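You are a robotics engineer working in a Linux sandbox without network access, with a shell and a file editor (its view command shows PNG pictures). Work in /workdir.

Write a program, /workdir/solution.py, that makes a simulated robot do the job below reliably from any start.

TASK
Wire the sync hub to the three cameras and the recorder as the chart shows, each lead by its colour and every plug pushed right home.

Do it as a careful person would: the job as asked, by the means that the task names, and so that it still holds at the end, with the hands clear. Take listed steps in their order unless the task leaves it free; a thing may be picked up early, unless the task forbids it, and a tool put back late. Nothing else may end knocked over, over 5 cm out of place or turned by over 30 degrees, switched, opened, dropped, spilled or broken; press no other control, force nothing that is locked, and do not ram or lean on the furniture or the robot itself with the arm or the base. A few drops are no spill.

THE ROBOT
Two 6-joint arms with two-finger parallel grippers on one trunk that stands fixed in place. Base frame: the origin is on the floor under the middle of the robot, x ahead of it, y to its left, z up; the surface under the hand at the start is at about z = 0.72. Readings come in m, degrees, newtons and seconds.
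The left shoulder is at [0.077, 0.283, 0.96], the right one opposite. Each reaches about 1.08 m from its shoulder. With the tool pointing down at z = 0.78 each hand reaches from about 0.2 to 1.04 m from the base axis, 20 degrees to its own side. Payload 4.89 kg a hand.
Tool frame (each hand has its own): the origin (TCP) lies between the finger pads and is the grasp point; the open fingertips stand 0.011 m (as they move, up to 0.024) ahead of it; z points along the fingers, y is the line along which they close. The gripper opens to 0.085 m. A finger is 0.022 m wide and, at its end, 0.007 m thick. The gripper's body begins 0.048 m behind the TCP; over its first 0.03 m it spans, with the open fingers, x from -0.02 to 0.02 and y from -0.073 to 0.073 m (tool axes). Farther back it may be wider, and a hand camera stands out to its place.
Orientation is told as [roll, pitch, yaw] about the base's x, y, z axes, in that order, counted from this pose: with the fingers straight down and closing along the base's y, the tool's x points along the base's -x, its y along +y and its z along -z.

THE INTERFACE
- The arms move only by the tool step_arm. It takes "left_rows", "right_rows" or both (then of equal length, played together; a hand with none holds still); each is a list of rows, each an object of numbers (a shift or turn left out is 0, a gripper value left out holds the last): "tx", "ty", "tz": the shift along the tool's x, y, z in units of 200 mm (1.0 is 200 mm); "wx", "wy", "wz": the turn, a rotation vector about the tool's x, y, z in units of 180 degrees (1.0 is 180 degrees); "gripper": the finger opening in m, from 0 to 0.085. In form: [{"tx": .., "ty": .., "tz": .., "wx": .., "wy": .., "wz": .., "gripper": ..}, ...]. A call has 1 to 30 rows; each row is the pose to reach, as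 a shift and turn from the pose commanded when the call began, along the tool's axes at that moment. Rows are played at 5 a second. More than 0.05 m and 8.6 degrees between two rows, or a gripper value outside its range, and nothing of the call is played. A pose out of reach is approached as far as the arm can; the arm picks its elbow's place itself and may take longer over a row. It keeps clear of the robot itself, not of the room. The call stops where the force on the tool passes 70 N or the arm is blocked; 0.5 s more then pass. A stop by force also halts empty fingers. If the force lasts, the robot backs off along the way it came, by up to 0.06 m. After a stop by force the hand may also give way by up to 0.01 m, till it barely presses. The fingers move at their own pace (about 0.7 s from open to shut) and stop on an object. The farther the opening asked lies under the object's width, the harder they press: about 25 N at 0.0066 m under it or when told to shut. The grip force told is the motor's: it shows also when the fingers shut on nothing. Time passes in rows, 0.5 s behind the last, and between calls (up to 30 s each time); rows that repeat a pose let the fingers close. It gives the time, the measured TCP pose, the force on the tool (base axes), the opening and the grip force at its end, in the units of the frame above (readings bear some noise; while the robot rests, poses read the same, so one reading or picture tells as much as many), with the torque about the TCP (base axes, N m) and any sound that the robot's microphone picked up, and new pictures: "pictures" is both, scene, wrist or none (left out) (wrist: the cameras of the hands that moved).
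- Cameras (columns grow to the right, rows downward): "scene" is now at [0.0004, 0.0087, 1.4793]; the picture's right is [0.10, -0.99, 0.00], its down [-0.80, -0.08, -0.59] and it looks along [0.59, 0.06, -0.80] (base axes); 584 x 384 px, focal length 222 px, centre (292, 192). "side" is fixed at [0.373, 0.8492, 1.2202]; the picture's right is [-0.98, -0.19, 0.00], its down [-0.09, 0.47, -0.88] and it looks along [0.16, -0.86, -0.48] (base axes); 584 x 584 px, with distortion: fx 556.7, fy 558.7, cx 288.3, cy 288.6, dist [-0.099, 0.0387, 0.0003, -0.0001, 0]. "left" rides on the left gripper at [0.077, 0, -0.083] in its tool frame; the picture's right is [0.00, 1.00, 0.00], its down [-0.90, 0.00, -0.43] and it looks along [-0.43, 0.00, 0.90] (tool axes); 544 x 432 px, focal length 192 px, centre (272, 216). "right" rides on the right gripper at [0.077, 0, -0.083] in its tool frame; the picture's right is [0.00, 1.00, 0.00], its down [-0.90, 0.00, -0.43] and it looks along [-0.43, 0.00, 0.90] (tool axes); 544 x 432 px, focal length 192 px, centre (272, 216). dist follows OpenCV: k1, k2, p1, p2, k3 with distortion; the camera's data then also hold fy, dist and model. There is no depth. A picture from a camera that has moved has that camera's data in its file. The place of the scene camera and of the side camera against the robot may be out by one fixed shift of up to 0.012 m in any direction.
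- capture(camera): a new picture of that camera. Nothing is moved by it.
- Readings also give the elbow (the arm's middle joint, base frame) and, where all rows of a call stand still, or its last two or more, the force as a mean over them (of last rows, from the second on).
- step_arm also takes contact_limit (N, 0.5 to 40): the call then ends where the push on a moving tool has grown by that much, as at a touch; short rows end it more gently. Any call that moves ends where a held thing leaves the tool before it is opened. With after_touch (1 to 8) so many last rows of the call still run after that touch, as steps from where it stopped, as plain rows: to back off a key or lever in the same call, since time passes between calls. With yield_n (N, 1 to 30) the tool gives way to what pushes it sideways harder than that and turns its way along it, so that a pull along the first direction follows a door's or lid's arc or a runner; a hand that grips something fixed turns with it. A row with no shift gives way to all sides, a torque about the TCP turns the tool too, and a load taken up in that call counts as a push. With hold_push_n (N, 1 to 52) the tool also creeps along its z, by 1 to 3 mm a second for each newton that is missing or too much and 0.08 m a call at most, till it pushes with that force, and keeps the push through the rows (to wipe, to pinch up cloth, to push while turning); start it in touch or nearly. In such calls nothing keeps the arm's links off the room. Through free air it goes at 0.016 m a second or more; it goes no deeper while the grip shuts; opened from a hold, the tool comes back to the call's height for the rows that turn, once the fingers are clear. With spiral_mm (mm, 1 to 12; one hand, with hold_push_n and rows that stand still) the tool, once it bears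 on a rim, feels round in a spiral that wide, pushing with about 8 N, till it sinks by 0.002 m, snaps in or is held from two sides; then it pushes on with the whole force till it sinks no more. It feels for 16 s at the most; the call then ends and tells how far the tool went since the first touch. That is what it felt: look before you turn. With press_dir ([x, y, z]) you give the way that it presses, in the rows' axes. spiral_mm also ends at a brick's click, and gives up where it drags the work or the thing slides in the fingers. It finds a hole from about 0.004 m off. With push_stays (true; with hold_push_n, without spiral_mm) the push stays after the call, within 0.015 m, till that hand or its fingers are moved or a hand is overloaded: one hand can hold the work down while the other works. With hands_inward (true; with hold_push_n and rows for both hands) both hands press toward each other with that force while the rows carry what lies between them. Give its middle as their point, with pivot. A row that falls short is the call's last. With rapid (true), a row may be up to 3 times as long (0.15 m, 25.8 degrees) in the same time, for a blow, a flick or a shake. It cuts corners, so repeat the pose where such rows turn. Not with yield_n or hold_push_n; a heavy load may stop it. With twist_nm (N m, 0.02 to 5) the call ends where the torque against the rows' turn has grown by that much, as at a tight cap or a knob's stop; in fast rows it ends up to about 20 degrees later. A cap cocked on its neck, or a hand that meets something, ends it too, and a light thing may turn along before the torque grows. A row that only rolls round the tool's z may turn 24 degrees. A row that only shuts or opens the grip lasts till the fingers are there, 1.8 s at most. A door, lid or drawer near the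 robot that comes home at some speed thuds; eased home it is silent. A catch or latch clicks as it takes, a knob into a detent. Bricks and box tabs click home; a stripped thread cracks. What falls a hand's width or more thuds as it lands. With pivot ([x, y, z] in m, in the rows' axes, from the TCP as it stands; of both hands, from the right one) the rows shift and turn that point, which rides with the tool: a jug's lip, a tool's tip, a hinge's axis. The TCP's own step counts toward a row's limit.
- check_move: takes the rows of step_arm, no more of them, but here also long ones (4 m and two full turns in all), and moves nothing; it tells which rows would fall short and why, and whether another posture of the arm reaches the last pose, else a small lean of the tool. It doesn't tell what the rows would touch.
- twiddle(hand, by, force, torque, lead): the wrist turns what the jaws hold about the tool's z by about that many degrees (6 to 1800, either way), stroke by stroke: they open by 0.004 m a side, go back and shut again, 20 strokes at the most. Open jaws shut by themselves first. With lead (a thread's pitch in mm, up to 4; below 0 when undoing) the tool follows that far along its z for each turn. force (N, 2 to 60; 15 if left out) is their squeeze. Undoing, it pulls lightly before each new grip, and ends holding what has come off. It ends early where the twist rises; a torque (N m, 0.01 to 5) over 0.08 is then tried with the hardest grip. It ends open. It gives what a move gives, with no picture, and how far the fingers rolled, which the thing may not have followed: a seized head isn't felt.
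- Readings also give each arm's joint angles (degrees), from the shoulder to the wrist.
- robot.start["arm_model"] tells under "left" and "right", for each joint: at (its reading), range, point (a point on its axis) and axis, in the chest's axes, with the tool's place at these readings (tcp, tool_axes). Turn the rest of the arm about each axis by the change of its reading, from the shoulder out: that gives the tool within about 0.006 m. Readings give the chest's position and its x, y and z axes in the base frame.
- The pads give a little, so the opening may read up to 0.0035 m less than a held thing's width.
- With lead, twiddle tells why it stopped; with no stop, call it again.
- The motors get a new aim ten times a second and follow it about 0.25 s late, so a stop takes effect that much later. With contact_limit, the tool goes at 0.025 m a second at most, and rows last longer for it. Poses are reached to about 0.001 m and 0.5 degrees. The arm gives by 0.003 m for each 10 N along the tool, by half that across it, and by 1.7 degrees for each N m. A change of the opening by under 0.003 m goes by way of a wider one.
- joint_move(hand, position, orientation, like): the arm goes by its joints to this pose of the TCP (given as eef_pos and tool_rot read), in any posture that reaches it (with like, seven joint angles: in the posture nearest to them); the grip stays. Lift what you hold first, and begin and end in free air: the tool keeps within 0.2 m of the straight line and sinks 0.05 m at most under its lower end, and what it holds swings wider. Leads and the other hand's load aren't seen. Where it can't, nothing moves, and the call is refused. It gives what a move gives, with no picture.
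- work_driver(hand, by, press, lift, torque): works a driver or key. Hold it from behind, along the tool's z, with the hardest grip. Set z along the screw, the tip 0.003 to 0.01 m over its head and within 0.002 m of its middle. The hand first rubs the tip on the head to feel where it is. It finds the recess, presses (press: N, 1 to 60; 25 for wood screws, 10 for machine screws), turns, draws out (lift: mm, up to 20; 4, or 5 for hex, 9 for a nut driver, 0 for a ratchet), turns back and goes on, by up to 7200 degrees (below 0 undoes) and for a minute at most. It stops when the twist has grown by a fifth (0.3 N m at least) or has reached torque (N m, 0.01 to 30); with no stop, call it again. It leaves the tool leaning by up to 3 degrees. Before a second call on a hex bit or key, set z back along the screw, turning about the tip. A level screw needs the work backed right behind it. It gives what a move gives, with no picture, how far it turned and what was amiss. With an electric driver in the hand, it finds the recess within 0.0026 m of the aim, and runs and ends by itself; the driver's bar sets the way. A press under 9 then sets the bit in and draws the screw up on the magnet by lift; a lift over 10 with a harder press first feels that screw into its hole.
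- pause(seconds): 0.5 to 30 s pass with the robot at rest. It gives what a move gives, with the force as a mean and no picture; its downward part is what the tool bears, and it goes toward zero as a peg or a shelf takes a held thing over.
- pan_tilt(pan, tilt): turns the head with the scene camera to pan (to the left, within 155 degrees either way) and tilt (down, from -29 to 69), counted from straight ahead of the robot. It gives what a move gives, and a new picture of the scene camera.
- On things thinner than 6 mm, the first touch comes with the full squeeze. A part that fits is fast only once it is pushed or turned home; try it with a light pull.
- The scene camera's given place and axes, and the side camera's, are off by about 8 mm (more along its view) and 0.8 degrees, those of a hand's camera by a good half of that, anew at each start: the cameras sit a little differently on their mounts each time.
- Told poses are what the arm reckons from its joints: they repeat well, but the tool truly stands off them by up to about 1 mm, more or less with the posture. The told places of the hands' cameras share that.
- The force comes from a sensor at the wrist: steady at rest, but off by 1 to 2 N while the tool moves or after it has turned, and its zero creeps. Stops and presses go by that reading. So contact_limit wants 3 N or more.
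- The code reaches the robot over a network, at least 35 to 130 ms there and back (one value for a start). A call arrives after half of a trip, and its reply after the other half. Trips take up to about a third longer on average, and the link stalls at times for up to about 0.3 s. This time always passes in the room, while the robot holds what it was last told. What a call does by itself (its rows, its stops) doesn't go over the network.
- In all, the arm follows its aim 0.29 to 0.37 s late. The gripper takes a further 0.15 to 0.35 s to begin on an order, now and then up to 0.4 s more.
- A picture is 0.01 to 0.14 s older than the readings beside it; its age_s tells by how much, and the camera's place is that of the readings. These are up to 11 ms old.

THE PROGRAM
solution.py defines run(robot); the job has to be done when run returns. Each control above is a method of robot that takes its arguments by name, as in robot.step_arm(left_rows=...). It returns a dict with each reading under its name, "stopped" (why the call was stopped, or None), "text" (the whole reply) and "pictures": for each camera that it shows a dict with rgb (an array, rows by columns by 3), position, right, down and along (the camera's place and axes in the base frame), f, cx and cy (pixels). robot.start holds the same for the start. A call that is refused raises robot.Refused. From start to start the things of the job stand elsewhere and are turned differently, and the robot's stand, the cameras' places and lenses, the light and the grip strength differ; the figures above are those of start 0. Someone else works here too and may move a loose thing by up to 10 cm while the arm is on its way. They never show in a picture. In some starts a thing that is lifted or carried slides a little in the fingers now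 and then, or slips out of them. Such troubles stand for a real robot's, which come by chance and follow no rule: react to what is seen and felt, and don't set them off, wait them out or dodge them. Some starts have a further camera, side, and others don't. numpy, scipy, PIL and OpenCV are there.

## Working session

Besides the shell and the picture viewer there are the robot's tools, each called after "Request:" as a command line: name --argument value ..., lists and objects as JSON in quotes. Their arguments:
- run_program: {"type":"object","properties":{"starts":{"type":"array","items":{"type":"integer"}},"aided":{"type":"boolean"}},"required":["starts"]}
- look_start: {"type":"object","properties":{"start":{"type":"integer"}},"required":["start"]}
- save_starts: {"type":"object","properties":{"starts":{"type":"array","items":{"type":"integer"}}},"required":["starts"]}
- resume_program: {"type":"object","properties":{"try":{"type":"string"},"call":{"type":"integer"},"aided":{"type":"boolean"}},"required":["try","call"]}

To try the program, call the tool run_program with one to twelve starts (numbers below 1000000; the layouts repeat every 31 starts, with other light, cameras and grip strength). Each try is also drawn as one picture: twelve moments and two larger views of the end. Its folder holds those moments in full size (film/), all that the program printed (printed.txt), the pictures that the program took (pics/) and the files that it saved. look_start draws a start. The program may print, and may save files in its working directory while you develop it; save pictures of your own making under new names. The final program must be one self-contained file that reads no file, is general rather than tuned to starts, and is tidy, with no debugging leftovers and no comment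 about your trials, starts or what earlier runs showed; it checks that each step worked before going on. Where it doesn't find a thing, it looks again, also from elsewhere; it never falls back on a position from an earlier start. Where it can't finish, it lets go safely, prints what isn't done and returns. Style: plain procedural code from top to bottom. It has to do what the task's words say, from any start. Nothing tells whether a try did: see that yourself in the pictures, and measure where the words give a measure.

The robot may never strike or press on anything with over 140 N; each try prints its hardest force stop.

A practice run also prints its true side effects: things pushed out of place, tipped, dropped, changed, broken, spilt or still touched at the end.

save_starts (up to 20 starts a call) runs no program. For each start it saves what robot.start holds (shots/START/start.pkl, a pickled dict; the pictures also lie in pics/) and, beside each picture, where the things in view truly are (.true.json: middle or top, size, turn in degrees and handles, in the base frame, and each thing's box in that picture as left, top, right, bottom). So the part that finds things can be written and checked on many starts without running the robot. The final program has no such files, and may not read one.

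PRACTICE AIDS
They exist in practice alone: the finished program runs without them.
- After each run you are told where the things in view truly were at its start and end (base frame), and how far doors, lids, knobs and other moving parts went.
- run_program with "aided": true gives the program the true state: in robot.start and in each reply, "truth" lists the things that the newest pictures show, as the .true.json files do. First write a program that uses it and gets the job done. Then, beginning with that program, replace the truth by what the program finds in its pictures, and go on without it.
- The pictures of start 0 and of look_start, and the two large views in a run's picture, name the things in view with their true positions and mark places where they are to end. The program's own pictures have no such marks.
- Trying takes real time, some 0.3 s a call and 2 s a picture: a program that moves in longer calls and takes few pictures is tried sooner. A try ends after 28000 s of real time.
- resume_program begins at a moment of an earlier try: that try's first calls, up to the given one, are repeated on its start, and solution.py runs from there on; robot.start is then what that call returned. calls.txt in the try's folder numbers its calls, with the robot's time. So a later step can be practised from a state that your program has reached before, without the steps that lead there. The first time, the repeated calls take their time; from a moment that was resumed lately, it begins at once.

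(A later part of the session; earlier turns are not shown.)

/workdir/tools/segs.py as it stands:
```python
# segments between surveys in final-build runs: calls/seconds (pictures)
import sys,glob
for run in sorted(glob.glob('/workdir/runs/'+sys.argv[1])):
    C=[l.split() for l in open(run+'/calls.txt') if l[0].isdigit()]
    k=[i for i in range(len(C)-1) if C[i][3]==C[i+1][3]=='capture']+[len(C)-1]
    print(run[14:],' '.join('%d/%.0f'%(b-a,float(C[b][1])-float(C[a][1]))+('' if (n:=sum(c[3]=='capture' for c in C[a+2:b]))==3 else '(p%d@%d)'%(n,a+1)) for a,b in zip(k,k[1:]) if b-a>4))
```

Request:
run_program --starts '[126,127,128,129,130,131,132,133,134,135,136,137]'

```text
start 126: the program ran to its end; ended at 530 s after 274 calls; force stops 0; side effects: none; picture: runs/027_start126/film.png
truly, at the start (base frame, m): red sync lead middle [0.674, -0.33, 0.724]; red plug middle [0.606, -0.092, 0.727], turned 12.0 degrees; red plug middle [0.736, -0.569, 0.727], turned -166.0 degrees; white sync lead middle [0.653, -0.138, 0.724]; white plug middle [0.678, 0.106, 0.727], turned -1.0 degrees; white plug middle [0.578, -0.369, 0.727], turned 150.0 degrees; yellow sync lead middle [0.687, -0.263, 0.724]; yellow plug middle [0.635, -0.027, 0.728], turned 26.0 degrees; yellow plug middle [0.663, -0.506, 0.727], turned 168.0 degrees; black sync lead middle [0.737, -0.158, 0.723]; black plug middle [0.726, 0.088, 0.727], turned 6.0 degrees; black plug middle [0.748, -0.405, 0.727], turned -177.0 degrees; green sync lead middle [0.784, -0.227, 0.723]; green plug middle [0.767, 0.022, 0.727], turned 4.0 degrees; green plug middle [0.8, -0.475, 0.727], turned -176.0 degrees; yellow pattern block middle [0.611, 0.197, 0.732], turned -86.0 degrees
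truly, at the end (base frame, m): red sync lead middle [0.904, -0.077, 0.844]; red plug middle [0.867, -0.157, 0.775], turned -180.0 degrees; red plug middle [0.867, 0.06, 0.775], turned 59.0 degrees; white sync lead middle [0.912, -0.318, 0.785]; white plug middle [0.867, -0.447, 0.778], turned 179.0 degrees; white plug middle [0.867, -0.243, 0.777], turned 0.0 degrees; yellow sync lead middle [0.931, -0.228, 0.834]; yellow plug middle [0.867, -0.114, 0.775], turned 1.0 degrees; yellow plug middle [0.867, -0.367, 0.775], turned 121.0 degrees; black sync lead middle [0.887, -0.359, 0.8]; black plug middle [0.866, -0.286, 0.777], turned 1.0 degrees; black plug middle [0.866, -0.493, 0.778], turned 121.0 degrees; green sync lead middle [0.927, -0.138, 0.808]; green plug middle [0.867, -0.03, 0.775], turned 60.0 degrees; green plug middle [0.867, -0.2, 0.775], turned 179.0 degrees; white pattern block middle [0.611, 0.325, 0.732], turned -90.0 degrees
All five leads are plugged in.

start 127: the program ran to its end; ended at 578 s after 284 calls; force stops 0; side effects: none; picture: runs/027_start127/film.png
truly, at the start (base frame, m): red sync lead middle [0.51, 0.037, 0.723]; red plug middle [0.514, 0.286, 0.727], turned -1.0 degrees; red plug middle [0.506, -0.212, 0.727], turned 179.0 degrees; white sync lead middle [0.576, 0.083, 0.723]; white plug middle [0.585, 0.33, 0.727], turned -2.0 degrees; white plug middle [0.569, -0.163, 0.727], turned 178.0 degrees; yellow sync lead middle [0.613, -0.062, 0.723]; yellow plug middle [0.606, 0.186, 0.727], turned 2.0 degrees; yellow plug middle [0.622, -0.311, 0.727], turned -178.0 degrees; black sync lead middle [0.695, 0.089, 0.723]; black plug middle [0.722, 0.331, 0.727], turned -1.0 degrees; black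 plug middle [0.667, -0.152, 0.727], turned -176.0 degrees; green sync lead middle [0.699, -0.064, 0.724]; green plug middle [0.677, 0.183, 0.728], turned 7.0 degrees; green plug middle [0.709, -0.312, 0.727], turned -176.0 degrees; round bubble level middle [0.575, 0.397, 0.729], turned 0.0 degrees
truly, at the end (base frame, m): red sync lead middle [0.826, 0.128, 0.808]; red plug middle [0.767, 0.26, 0.775], turned 60.0 degrees; red plug middle [0.767, 0.043, 0.775], turned -179.0 degrees; white sync lead middle [0.809, -0.122, 0.788]; white plug middle [0.767, -0.043, 0.778], turned 1.0 degrees; white plug middle [0.767, -0.247, 0.777], turned 179.0 degrees; yellow sync lead middle [0.836, -0.031, 0.838]; yellow plug middle [0.767, 0.086, 0.775], turned 0.0 degrees; yellow plug middle [0.767, -0.167, 0.775], turned 120.0 degrees; black sync lead middle [0.789, -0.161, 0.799]; black plug middle [0.767, -0.086, 0.777], turned 1.0 degrees; black plug middle [0.766, -0.294, 0.778], turned 121.0 degrees; green sync lead middle [0.826, 0.06, 0.802]; green plug middle [0.767, 0.17, 0.775], turned 60.0 degrees; green plug middle [0.767, 0.0, 0.775], turned -180.0 degrees; white pattern block middle [0.511, 0.525, 0.732], turned -90.0 degrees
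All five leads are plugged in.

start 128: the program ran to its end; ended at 541 s after 264 calls; force stops 0; side effects: none; picture: runs/027_start128/film.png
truly, at the start (base frame, m): red sync lead middle [0.469, -0.034, 0.723]; red plug middle [0.465, 0.215, 0.727], turned 1.0 degrees; red plug middle [0.473, -0.283, 0.727], turned -179.0 degrees; white sync lead middle [0.523, 0.058, 0.723]; white plug middle [0.507, 0.305, 0.727], turned 4.0 degrees; white plug middle [0.54, -0.187, 0.727], turned -176.0 degrees; yellow sync lead middle [0.637, -0.153, 0.724]; yellow plug middle [0.575, 0.085, 0.727], turned 7.0 degrees; yellow plug middle [0.705, -0.392, 0.727], turned -167.0 degrees; black sync lead middle [0.621, 0.016, 0.723]; black plug middle [0.596, 0.26, 0.727], turned 5.0 degrees; black plug middle [0.639, -0.229, 0.727], turned -170.0 degrees; green sync lead middle [0.677, -0.072, 0.723]; green plug middle [0.685, 0.178, 0.727], turned -5.0 degrees; green plug middle [0.648, -0.316, 0.728], turned 161.0 degrees; round bubble level middle [0.575, 0.397, 0.729], turned 0.0 degrees
truly, at the end (base frame, m): red sync lead middle [0.812, 0.123, 0.828]; red plug middle [0.767, 0.26, 0.775], turned 58.0 degrees; red plug middle [0.767, 0.043, 0.775], turned -180.0 degrees; white sync lead middle [0.808, -0.121, 0.791]; white plug middle [0.767, -0.043, 0.777], turned -1.0 degrees; white plug middle [0.767, -0.247, 0.778], turned 180.0 degrees; yellow sync lead middle [0.831, -0.037, 0.814]; yellow plug middle [0.767, -0.167, 0.775], turned 121.0 degrees; yellow plug middle [0.767, 0.086, 0.775], turned -1.0 degrees; black sync lead middle [0.795, -0.159, 0.82]; black plug middle [0.767, -0.086, 0.777], turned 0.0 degrees; black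 plug middle [0.767, -0.293, 0.777], turned 121.0 degrees; green sync lead middle [0.816, 0.067, 0.787]; green plug middle [0.767, 0.0, 0.775], turned -180.0 degrees; green plug middle [0.767, 0.17, 0.775], turned 60.0 degrees; white pattern block middle [0.511, 0.525, 0.732], turned -90.0 degrees
All five leads are plugged in.

start 129: the program ran to its end; ended at 518 s after 274 calls; force stops 0; side effects: none; picture: runs/027_start129/film.png
truly, at the start (base frame, m): red sync lead middle [0.462, -0.004, 0.723]; red plug middle [0.434, 0.244, 0.727], turned 7.0 degrees; red plug middle [0.498, -0.25, 0.727], turned -166.0 degrees; white sync lead middle [0.49, 0.089, 0.723]; white plug middle [0.486, 0.336, 0.727], turned 1.0 degrees; white plug middle [0.495, -0.156, 0.727], turned 179.0 degrees; yellow sync lead middle [0.544, -0.012, 0.723]; yellow plug middle [0.556, 0.237, 0.727], turned -2.0 degrees; yellow plug middle [0.535, -0.261, 0.727], turned 178.0 degrees; black sync lead middle [0.607, 0.135, 0.723]; black plug middle [0.598, 0.381, 0.727], turned 2.0 degrees; black plug middle [0.616, -0.112, 0.727], turned -178.0 degrees; green sync lead middle [0.631, 0.03, 0.723]; green plug middle [0.616, 0.279, 0.727], turned 3.0 degrees; green plug middle [0.644, -0.219, 0.727], turned -177.0 degrees; round bubble level middle [0.525, 0.447, 0.729], turned 0.0 degrees
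truly, at the end (base frame, m): red sync lead middle [0.756, 0.173, 0.841]; red plug middle [0.717, 0.31, 0.775], turned 58.0 degrees; red plug middle [0.717, 0.093, 0.775], turned -180.0 degrees; white sync lead middle [0.762, -0.071, 0.783]; white plug middle [0.717, -0.197, 0.778], turned 179.0 degrees; white plug middle [0.717, 0.007, 0.778], turned 0.0 degrees; yellow sync lead middle [0.784, 0.021, 0.836]; yellow plug middle [0.717, 0.136, 0.775], turned 1.0 degrees; yellow plug middle [0.717, -0.117, 0.775], turned 120.0 degrees; black sync lead middle [0.737, -0.108, 0.802]; black plug middle [0.717, -0.036, 0.777], turned 1.0 degrees; black plug middle [0.717, -0.243, 0.777], turned 120.0 degrees; green sync lead middle [0.777, 0.112, 0.803]; green plug middle [0.717, 0.22, 0.775], turned 60.0 degrees; green plug middle [0.717, 0.05, 0.775], turned 180.0 degrees; white pattern block middle [0.461, 0.575, 0.732], turned -90.0 degrees
All five leads are plugged in.

start 130: the program ran to its end; ended at 534 s after 286 calls; force stops 0; side effects: none; picture: runs/027_start130/film.png
truly, at the start (base frame, m): red sync lead middle [0.428, 0.03, 0.723]; red plug middle [0.398, 0.278, 0.727], turned 7.0 degrees; red plug middle [0.457, -0.217, 0.727], turned -173.0 degrees; white sync lead middle [0.559, 0.113, 0.724]; white plug middle [0.539, 0.357, 0.727], turned 1.0 degrees; white plug middle [0.587, -0.128, 0.728], turned -168.0 degrees; yellow sync lead middle [0.566, -0.005, 0.723]; yellow plug middle [0.563, 0.242, 0.728], turned -6.0 degrees; yellow plug middle [0.58, -0.253, 0.727], turned -177.0 degrees; black sync lead middle [0.613, 0.221, 0.723]; black plug middle [0.61, 0.468, 0.727], turned 1.0 degrees; black plug middle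 [0.616, -0.026, 0.727], turned -180.0 degrees; green sync lead middle [0.634, 0.04, 0.723]; green plug middle [0.639, 0.29, 0.727], turned -2.0 degrees; green plug middle [0.623, -0.208, 0.727], turned 178.0 degrees; round bubble level middle [0.525, 0.497, 0.729], turned 0.0 degrees
truly, at the end (base frame, m): red sync lead middle [0.757, 0.223, 0.841]; red plug middle [0.717, 0.36, 0.775], turned 60.0 degrees; red plug middle [0.717, 0.143, 0.775], turned 180.0 degrees; white sync lead middle [0.762, -0.02, 0.784]; white plug middle [0.717, -0.147, 0.778], turned 179.0 degrees; white plug middle [0.717, 0.057, 0.778], turned 1.0 degrees; yellow sync lead middle [0.782, 0.07, 0.834]; yellow plug middle [0.717, 0.186, 0.775], turned 0.0 degrees; yellow plug middle [0.717, -0.067, 0.775], turned 120.0 degrees; black sync lead middle [0.737, -0.058, 0.804]; black plug middle [0.717, 0.014, 0.777], turned 0.0 degrees; black plug middle [0.716, -0.193, 0.777], turned 120.0 degrees; green sync lead middle [0.771, 0.156, 0.805]; green plug middle [0.717, 0.1, 0.775], turned -180.0 degrees; green plug middle [0.717, 0.27, 0.775], turned 60.0 degrees; white pattern block middle [0.461, 0.625, 0.732], turned -90.0 degrees
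All five leads are plugged in.

start 131: the program ran to its end; ended at 566 s after 276 calls; force stops 0; side effects: none; picture: runs/027_start131/film.png
truly, at the start (base frame, m): red sync lead middle [0.607, -0.391, 0.723]; red plug middle [0.573, -0.144, 0.727], turned 8.0 degrees; red plug middle [0.642, -0.637, 0.727], turned -172.0 degrees; white sync lead middle [0.67, -0.243, 0.723]; white plug middle [0.688, 0.004, 0.727], turned -4.0 degrees; white plug middle [0.653, -0.488, 0.728], turned 176.0 degrees; yellow sync lead middle [0.729, -0.362, 0.724]; yellow plug middle [0.707, -0.117, 0.727], turned 3.0 degrees; yellow plug middle [0.738, -0.609, 0.727], turned -178.0 degrees; black sync lead middle [0.722, -0.219, 0.723]; black plug middle [0.727, 0.022, 0.727], turned 11.0 degrees; black plug middle [0.654, -0.453, 0.736], turned 158.0 degrees; green sync lead middle [0.805, -0.307, 0.723]; green plug middle [0.786, -0.058, 0.727], turned 4.0 degrees; green plug middle [0.822, -0.555, 0.727], turned -176.0 degrees; yellow pattern block middle [0.611, 0.097, 0.732], turned -86.0 degrees
truly, at the end (base frame, m): red sync lead middle [0.905, -0.176, 0.842]; red plug middle [0.867, -0.257, 0.775], turned 180.0 degrees; red plug middle [0.867, -0.04, 0.775], turned 59.0 degrees; white sync lead middle [0.916, -0.422, 0.781]; white plug middle [0.867, -0.547, 0.778], turned 179.0 degrees; white plug middle [0.867, -0.343, 0.777], turned 0.0 degrees; yellow sync lead middle [0.932, -0.332, 0.827]; yellow plug middle [0.867, -0.214, 0.775], turned -1.0 degrees; yellow plug middle [0.867, -0.467, 0.775], turned 120.0 degrees; black sync lead middle [0.887, -0.457, 0.805]; black plug middle [0.867, -0.386, 0.777], turned 1.0 degrees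; black plug middle [0.867, -0.593, 0.777], turned 119.0 degrees; green sync lead middle [0.916, -0.211, 0.783]; green plug middle [0.867, -0.13, 0.775], turned 60.0 degrees; green plug middle [0.867, -0.3, 0.775], turned -90.0 degrees; white pattern block middle [0.611, 0.225, 0.732], turned -90.0 degrees
All five leads are plugged in.

start 132: the program ran to its end; ended at 537 s after 263 calls; force stops 0; side effects: none; picture: runs/027_start132/film.png
truly, at the start (base frame, m): red sync lead middle [0.582, -0.12, 0.723]; red plug middle [0.575, 0.129, 0.727], turned 1.0 degrees; red plug middle [0.588, -0.369, 0.727], turned -179.0 degrees; white sync lead middle [0.675, -0.261, 0.723]; white plug middle [0.662, -0.015, 0.727], turned 3.0 degrees; white plug middle [0.688, -0.507, 0.727], turned -177.0 degrees; yellow sync lead middle [0.727, -0.318, 0.725]; yellow plug middle [0.657, -0.082, 0.731], turned 21.0 degrees; yellow plug middle [0.756, -0.564, 0.727], turned -179.0 degrees; black sync lead middle [0.717, -0.2, 0.723]; black plug middle [0.721, 0.045, 0.727], turned 1.0 degrees; black plug middle [0.725, -0.444, 0.727], turned -172.0 degrees; green sync lead middle [0.785, -0.189, 0.723]; green plug middle [0.807, 0.059, 0.727], turned -5.0 degrees; green plug middle [0.762, -0.437, 0.727], turned 175.0 degrees; yellow pattern block middle [0.611, 0.197, 0.732], turned -86.0 degrees
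truly, at the end (base frame, m): red sync lead middle [0.926, -0.071, 0.808]; red plug middle [0.867, 0.06, 0.775], turned 59.0 degrees; red plug middle [0.867, -0.157, 0.775], turned 180.0 degrees; white sync lead middle [0.91, -0.32, 0.788]; white plug middle [0.867, -0.243, 0.778], turned -1.0 degrees; white plug middle [0.867, -0.447, 0.778], turned 180.0 degrees; yellow sync lead middle [0.936, -0.235, 0.837]; yellow plug middle [0.867, -0.114, 0.775], turned 0.0 degrees; yellow plug middle [0.867, -0.367, 0.775], turned 121.0 degrees; black sync lead middle [0.892, -0.356, 0.822]; black plug middle [0.866, -0.286, 0.777], turned 0.0 degrees; black plug middle [0.867, -0.493, 0.777], turned 121.0 degrees; green sync lead middle [0.922, -0.141, 0.8]; green plug middle [0.867, -0.2, 0.775], turned -179.0 degrees; green plug middle [0.867, -0.03, 0.775], turned 58.0 degrees; white pattern block middle [0.611, 0.325, 0.732], turned -90.0 degrees
All five leads are plugged in.

start 133: the program ran to its end; ended at 525 s after 265 calls; force stops 0; side effects: none; picture: runs/027_start133/film.png
truly, at the start (base frame, m): red sync lead middle [0.484, -0.04, 0.723]; red plug middle [0.455, 0.207, 0.727], turned 7.0 degrees; red plug middle [0.513, -0.287, 0.727], turned -173.0 degrees; white sync lead middle [0.562, 0.089, 0.723]; white plug middle [0.574, 0.336, 0.727], turned -2.0 degrees; white plug middle [0.545, -0.156, 0.727], turned 176.0 degrees; yellow sync lead middle [0.577, -0.063, 0.723]; yellow plug middle [0.593, 0.185, 0.727], turned -3.0 degrees; yellow plug middle [0.563, -0.312, 0.727], turned 177.0 degrees; black sync lead middle [0.688, 0.066, 0.723]; black plug middle [0.717, 0.307, 0.727], turned 2.0 degrees; black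 plug middle [0.649, -0.175, 0.727], turned 179.0 degrees; green sync lead middle [0.69, -0.032, 0.724]; green plug middle [0.689, 0.215, 0.727], turned 5.0 degrees; green plug middle [0.664, -0.279, 0.727], turned 175.0 degrees; round bubble level middle [0.575, 0.397, 0.729], turned 0.0 degrees
truly, at the end (base frame, m): red sync lead middle [0.807, 0.122, 0.841]; red plug middle [0.767, 0.26, 0.775], turned 59.0 degrees; red plug middle [0.767, 0.043, 0.775], turned 180.0 degrees; white sync lead middle [0.81, -0.119, 0.784]; white plug middle [0.767, -0.247, 0.778], turned -180.0 degrees; white plug middle [0.767, -0.043, 0.778], turned 0.0 degrees; yellow sync lead middle [0.832, -0.029, 0.838]; yellow plug middle [0.767, 0.086, 0.775], turned 0.0 degrees; yellow plug middle [0.767, -0.167, 0.775], turned 121.0 degrees; black sync lead middle [0.791, -0.155, 0.821]; black plug middle [0.766, -0.086, 0.777], turned 0.0 degrees; black plug middle [0.767, -0.293, 0.777], turned 121.0 degrees; green sync lead middle [0.821, 0.059, 0.804]; green plug middle [0.767, 0.0, 0.775], turned -179.0 degrees; green plug middle [0.767, 0.17, 0.775], turned 59.0 degrees; white pattern block middle [0.511, 0.525, 0.732], turned -90.0 degrees
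All five leads are plugged in.

start 134: the program ran to its end; ended at 529 s after 275 calls; force stops 0; side effects: none; picture: runs/027_start134/film.png
truly, at the start (base frame, m): red sync lead middle [0.422, -0.005, 0.723]; red plug middle [0.431, 0.243, 0.727], turned -2.0 degrees; red plug middle [0.413, -0.254, 0.727], turned 178.0 degrees; white sync lead middle [0.494, 0.033, 0.723]; white plug middle [0.488, 0.28, 0.727], turned 1.0 degrees; white plug middle [0.501, -0.213, 0.727], turned -179.0 degrees; yellow sync lead middle [0.623, -0.046, 0.723]; yellow plug middle [0.589, 0.198, 0.727], turned 0.0 degrees; yellow plug middle [0.68, -0.289, 0.727], turned -167.0 degrees; black sync lead middle [0.567, 0.123, 0.723]; black plug middle [0.544, 0.369, 0.727], turned 6.0 degrees; black plug middle [0.591, -0.122, 0.727], turned -175.0 degrees; green sync lead middle [0.644, 0.064, 0.724]; green plug middle [0.629, 0.311, 0.727], turned 5.0 degrees; green plug middle [0.627, -0.184, 0.728], turned 179.0 degrees; round bubble level middle [0.525, 0.447, 0.729], turned 0.0 degrees
truly, at the end (base frame, m): red sync lead middle [0.76, 0.172, 0.83]; red plug middle [0.717, 0.31, 0.775], turned 59.0 degrees; red plug middle [0.717, 0.093, 0.775], turned 180.0 degrees; white sync lead middle [0.758, -0.071, 0.788]; white plug middle [0.717, 0.007, 0.778], turned 0.0 degrees; white plug middle [0.717, -0.197, 0.778], turned -180.0 degrees; yellow sync lead middle [0.786, 0.014, 0.824]; yellow plug middle [0.717, -0.117, 0.775], turned 121.0 degrees; yellow plug middle [0.717, 0.136, 0.775], turned -1.0 degrees; black sync lead middle [0.739, -0.113, 0.8]; black plug middle [0.717, -0.036, 0.777], turned -1.0 degrees; black plug middle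 [0.717, -0.243, 0.777], turned 120.0 degrees; green sync lead middle [0.776, 0.113, 0.806]; green plug middle [0.717, 0.22, 0.775], turned 60.0 degrees; green plug middle [0.717, 0.05, 0.775], turned -180.0 degrees; white pattern block middle [0.461, 0.575, 0.732], turned -90.0 degrees
All five leads are plugged in.

start 135: the program ran to its end; ended at 542 s after 275 calls; force stops 0; side effects: none; picture: runs/027_start135/film.png
truly, at the start (base frame, m): red sync lead middle [0.6, -0.045, 0.724]; red plug middle [0.618, 0.203, 0.727], turned -4.0 degrees; red plug middle [0.576, -0.292, 0.727], turned 175.0 degrees; white sync lead middle [0.511, 0.042, 0.723]; white plug middle [0.49, 0.288, 0.727], turned 5.0 degrees; white plug middle [0.532, -0.203, 0.727], turned -175.0 degrees; yellow sync lead middle [0.598, 0.077, 0.723]; yellow plug middle [0.6, 0.325, 0.727], turned 0.0 degrees; yellow plug middle [0.61, -0.171, 0.728], turned -173.0 degrees; black sync lead middle [0.662, 0.111, 0.723]; black plug middle [0.655, 0.358, 0.727], turned 2.0 degrees; black plug middle [0.67, -0.136, 0.727], turned -178.0 degrees; green sync lead middle [0.703, -0.038, 0.723]; green plug middle [0.697, 0.212, 0.727], turned 1.0 degrees; green plug middle [0.706, -0.286, 0.727], turned -179.0 degrees; yellow pattern block middle [0.511, 0.447, 0.732], turned -86.0 degrees
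truly, at the end (base frame, m): red sync lead middle [0.835, 0.181, 0.824]; red plug middle [0.767, 0.31, 0.775], turned 59.0 degrees; red plug middle [0.767, 0.093, 0.775], turned -180.0 degrees; white sync lead middle [0.809, -0.072, 0.788]; white plug middle [0.767, 0.007, 0.778], turned -1.0 degrees; white plug middle [0.767, -0.197, 0.778], turned 179.0 degrees; yellow sync lead middle [0.83, 0.011, 0.817]; yellow plug middle [0.767, -0.117, 0.775], turned 120.0 degrees; yellow plug middle [0.767, 0.136, 0.775], turned 0.0 degrees; black sync lead middle [0.795, -0.108, 0.82]; black plug middle [0.767, -0.036, 0.777], turned -1.0 degrees; black plug middle [0.767, -0.243, 0.777], turned 120.0 degrees; green sync lead middle [0.816, 0.131, 0.781]; green plug middle [0.767, 0.22, 0.775], turned 59.0 degrees; green plug middle [0.767, 0.05, 0.775], turned -89.0 degrees; white pattern block middle [0.511, 0.575, 0.732], turned -90.0 degrees
All five leads are plugged in.

start 136: the program ran to its end; ended at 542 s after 264 calls; force stops 0; side effects: none; picture: runs/027_start136/film.png
truly, at the start (base frame, m): red sync lead middle [0.495, 0.069, 0.723]; red plug middle [0.469, 0.317, 0.727], turned 6.0 degrees; red plug middle [0.521, -0.179, 0.727], turned -174.0 degrees; white sync lead middle [0.578, -0.002, 0.723]; white plug middle [0.582, 0.244, 0.727], turned -1.0 degrees; white plug middle [0.576, -0.248, 0.727], turned 179.0 degrees; yellow sync lead middle [0.602, -0.085, 0.723]; yellow plug middle [0.6, 0.164, 0.727], turned 1.0 degrees; yellow plug middle [0.605, -0.334, 0.727], turned -179.0 degrees; black sync lead middle [0.624, 0.061, 0.723]; black plug middle [0.626, 0.308, 0.727], turned -2.0 degrees; black plug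 middle [0.623, -0.186, 0.727], turned 180.0 degrees; green sync lead middle [0.656, -0.022, 0.723]; green plug middle [0.649, 0.227, 0.727], turned -2.0 degrees; green plug middle [0.684, -0.269, 0.727], turned -172.0 degrees; round bubble level middle [0.575, 0.397, 0.729], turned 0.0 degrees
truly, at the end (base frame, m): red sync lead middle [0.805, 0.123, 0.839]; red plug middle [0.767, 0.043, 0.775], turned 180.0 degrees; red plug middle [0.767, 0.26, 0.775], turned 59.0 degrees; white sync lead middle [0.814, -0.121, 0.782]; white plug middle [0.767, -0.247, 0.777], turned -180.0 degrees; white plug middle [0.767, -0.043, 0.777], turned 0.0 degrees; yellow sync lead middle [0.833, -0.028, 0.832]; yellow plug middle [0.767, 0.086, 0.775], turned 0.0 degrees; yellow plug middle [0.767, -0.167, 0.775], turned 121.0 degrees; black sync lead middle [0.787, -0.159, 0.799]; black plug middle [0.767, -0.086, 0.777], turned 0.0 degrees; black plug middle [0.767, -0.293, 0.777], turned 120.0 degrees; green sync lead middle [0.828, 0.061, 0.807]; green plug middle [0.767, 0.17, 0.775], turned 60.0 degrees; green plug middle [0.767, 0.0, 0.775], turned 180.0 degrees; white pattern block middle [0.511, 0.525, 0.732], turned -90.0 degrees
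All five leads are plugged in.

start 137: the program ran to its end; ended at 530 s after 261 calls; force stops 0; side effects: none; picture: runs/027_start137/film.png
truly, at the start (base frame, m): red sync lead middle [0.574, -0.251, 0.723]; red plug middle [0.62, -0.007, 0.727], turned -11.0 degrees; red plug middle [0.527, -0.496, 0.727], turned 169.0 degrees; white sync lead middle [0.651, -0.109, 0.723]; white plug middle [0.644, 0.138, 0.727], turned 2.0 degrees; white plug middle [0.66, -0.355, 0.727], turned -178.0 degrees; yellow sync lead middle [0.706, -0.24, 0.723]; yellow plug middle [0.703, 0.009, 0.727], turned 1.0 degrees; yellow plug middle [0.71, -0.489, 0.727], turned -179.0 degrees; black sync lead middle [0.77, -0.156, 0.723]; black plug middle [0.803, 0.083, 0.727], turned 6.0 degrees; black plug middle [0.745, -0.394, 0.727], turned -174.0 degrees; green sync lead middle [0.78, -0.246, 0.724]; green plug middle [0.742, -0.001, 0.727], turned 16.0 degrees; green plug middle [0.786, -0.494, 0.727], turned -177.0 degrees; yellow pattern block middle [0.611, 0.197, 0.732], turned -86.0 degrees
truly, at the end (base frame, m): red sync lead middle [0.906, -0.077, 0.84]; red plug middle [0.867, 0.06, 0.775], turned 60.0 degrees; red plug middle [0.867, -0.157, 0.775], turned 180.0 degrees; white sync lead middle [0.91, -0.322, 0.788]; white plug middle [0.867, -0.243, 0.777], turned 0.0 degrees; white plug middle [0.867, -0.447, 0.778], turned -179.0 degrees; yellow sync lead middle [0.934, -0.232, 0.833]; yellow plug middle [0.867, -0.114, 0.775], turned -1.0 degrees; yellow plug middle [0.867, -0.367, 0.775], turned 120.0 degrees; black sync lead middle [0.893, -0.356, 0.819]; black plug middle [0.867, -0.286, 0.777], turned 1.0 degrees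; black plug middle [0.867, -0.493, 0.777], turned 121.0 degrees; green sync lead middle [0.927, -0.14, 0.804]; green plug middle [0.867, -0.03, 0.775], turned 59.0 degrees; green plug middle [0.867, -0.2, 0.775], turned 179.0 degrees; white pattern block middle [0.611, 0.325, 0.732], turned -90.0 degrees
All five leads are plugged in.
```

```bash
cd /workdir && cp solution.py v/solution_027.py; python3 tools/segs.py '027_*'
```

```text
027_start126 26/54 24/43 11/20(p1@66) 25/50 24/40 26/56 24/42 25/50 24/50 26/57 23/47
027_start127 26/58 24/55 11/22(p1@66) 25/51 24/48 25/60 24/44 25/53 24/43 11/20(p1@224) 26/60 23/47
027_start128 25/59 24/44 27/55 24/43 25/59 24/53 26/55 24/43 26/60 23/48
027_start129 27/58 24/44 25/50 24/41 25/49 24/41 25/50 24/48 11/20(p1@214) 26/51 23/46
027_start130 27/54 24/43 11/21(p1@67) 26/51 24/40 25/49 24/41 25/50 24/42 11/20(p1@226) 26/56 23/49
027_start131 26/58 24/41 11/21(p1@66) 27/55 24/41 26/62 24/53 25/52 24/52 26/58 23/53
027_start132 25/58 24/46 26/55 25/59 25/51 24/52 25/52 24/43 26/53 23/47
027_start133 27/61 24/43 27/54 24/52 25/52 24/52 25/52 24/42 26/52 23/47
027_start134 25/52 24/42 11/19(p1@65) 27/60 24/41 25/49 24/50 26/54 24/46 26/51 23/45
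027_start135 25/56 24/44 11/22(p1@65) 25/60 24/43 26/53 24/48 27/54 24/44 26/55 23/44
027_start136 27/56 24/51 25/54 24/44 26/57 24/45 25/54 24/52 26/61 23/49
027_start137 25/59 24/44 25/53 24/44 25/52 24/43 25/54 24/54 26/59 23/48
```

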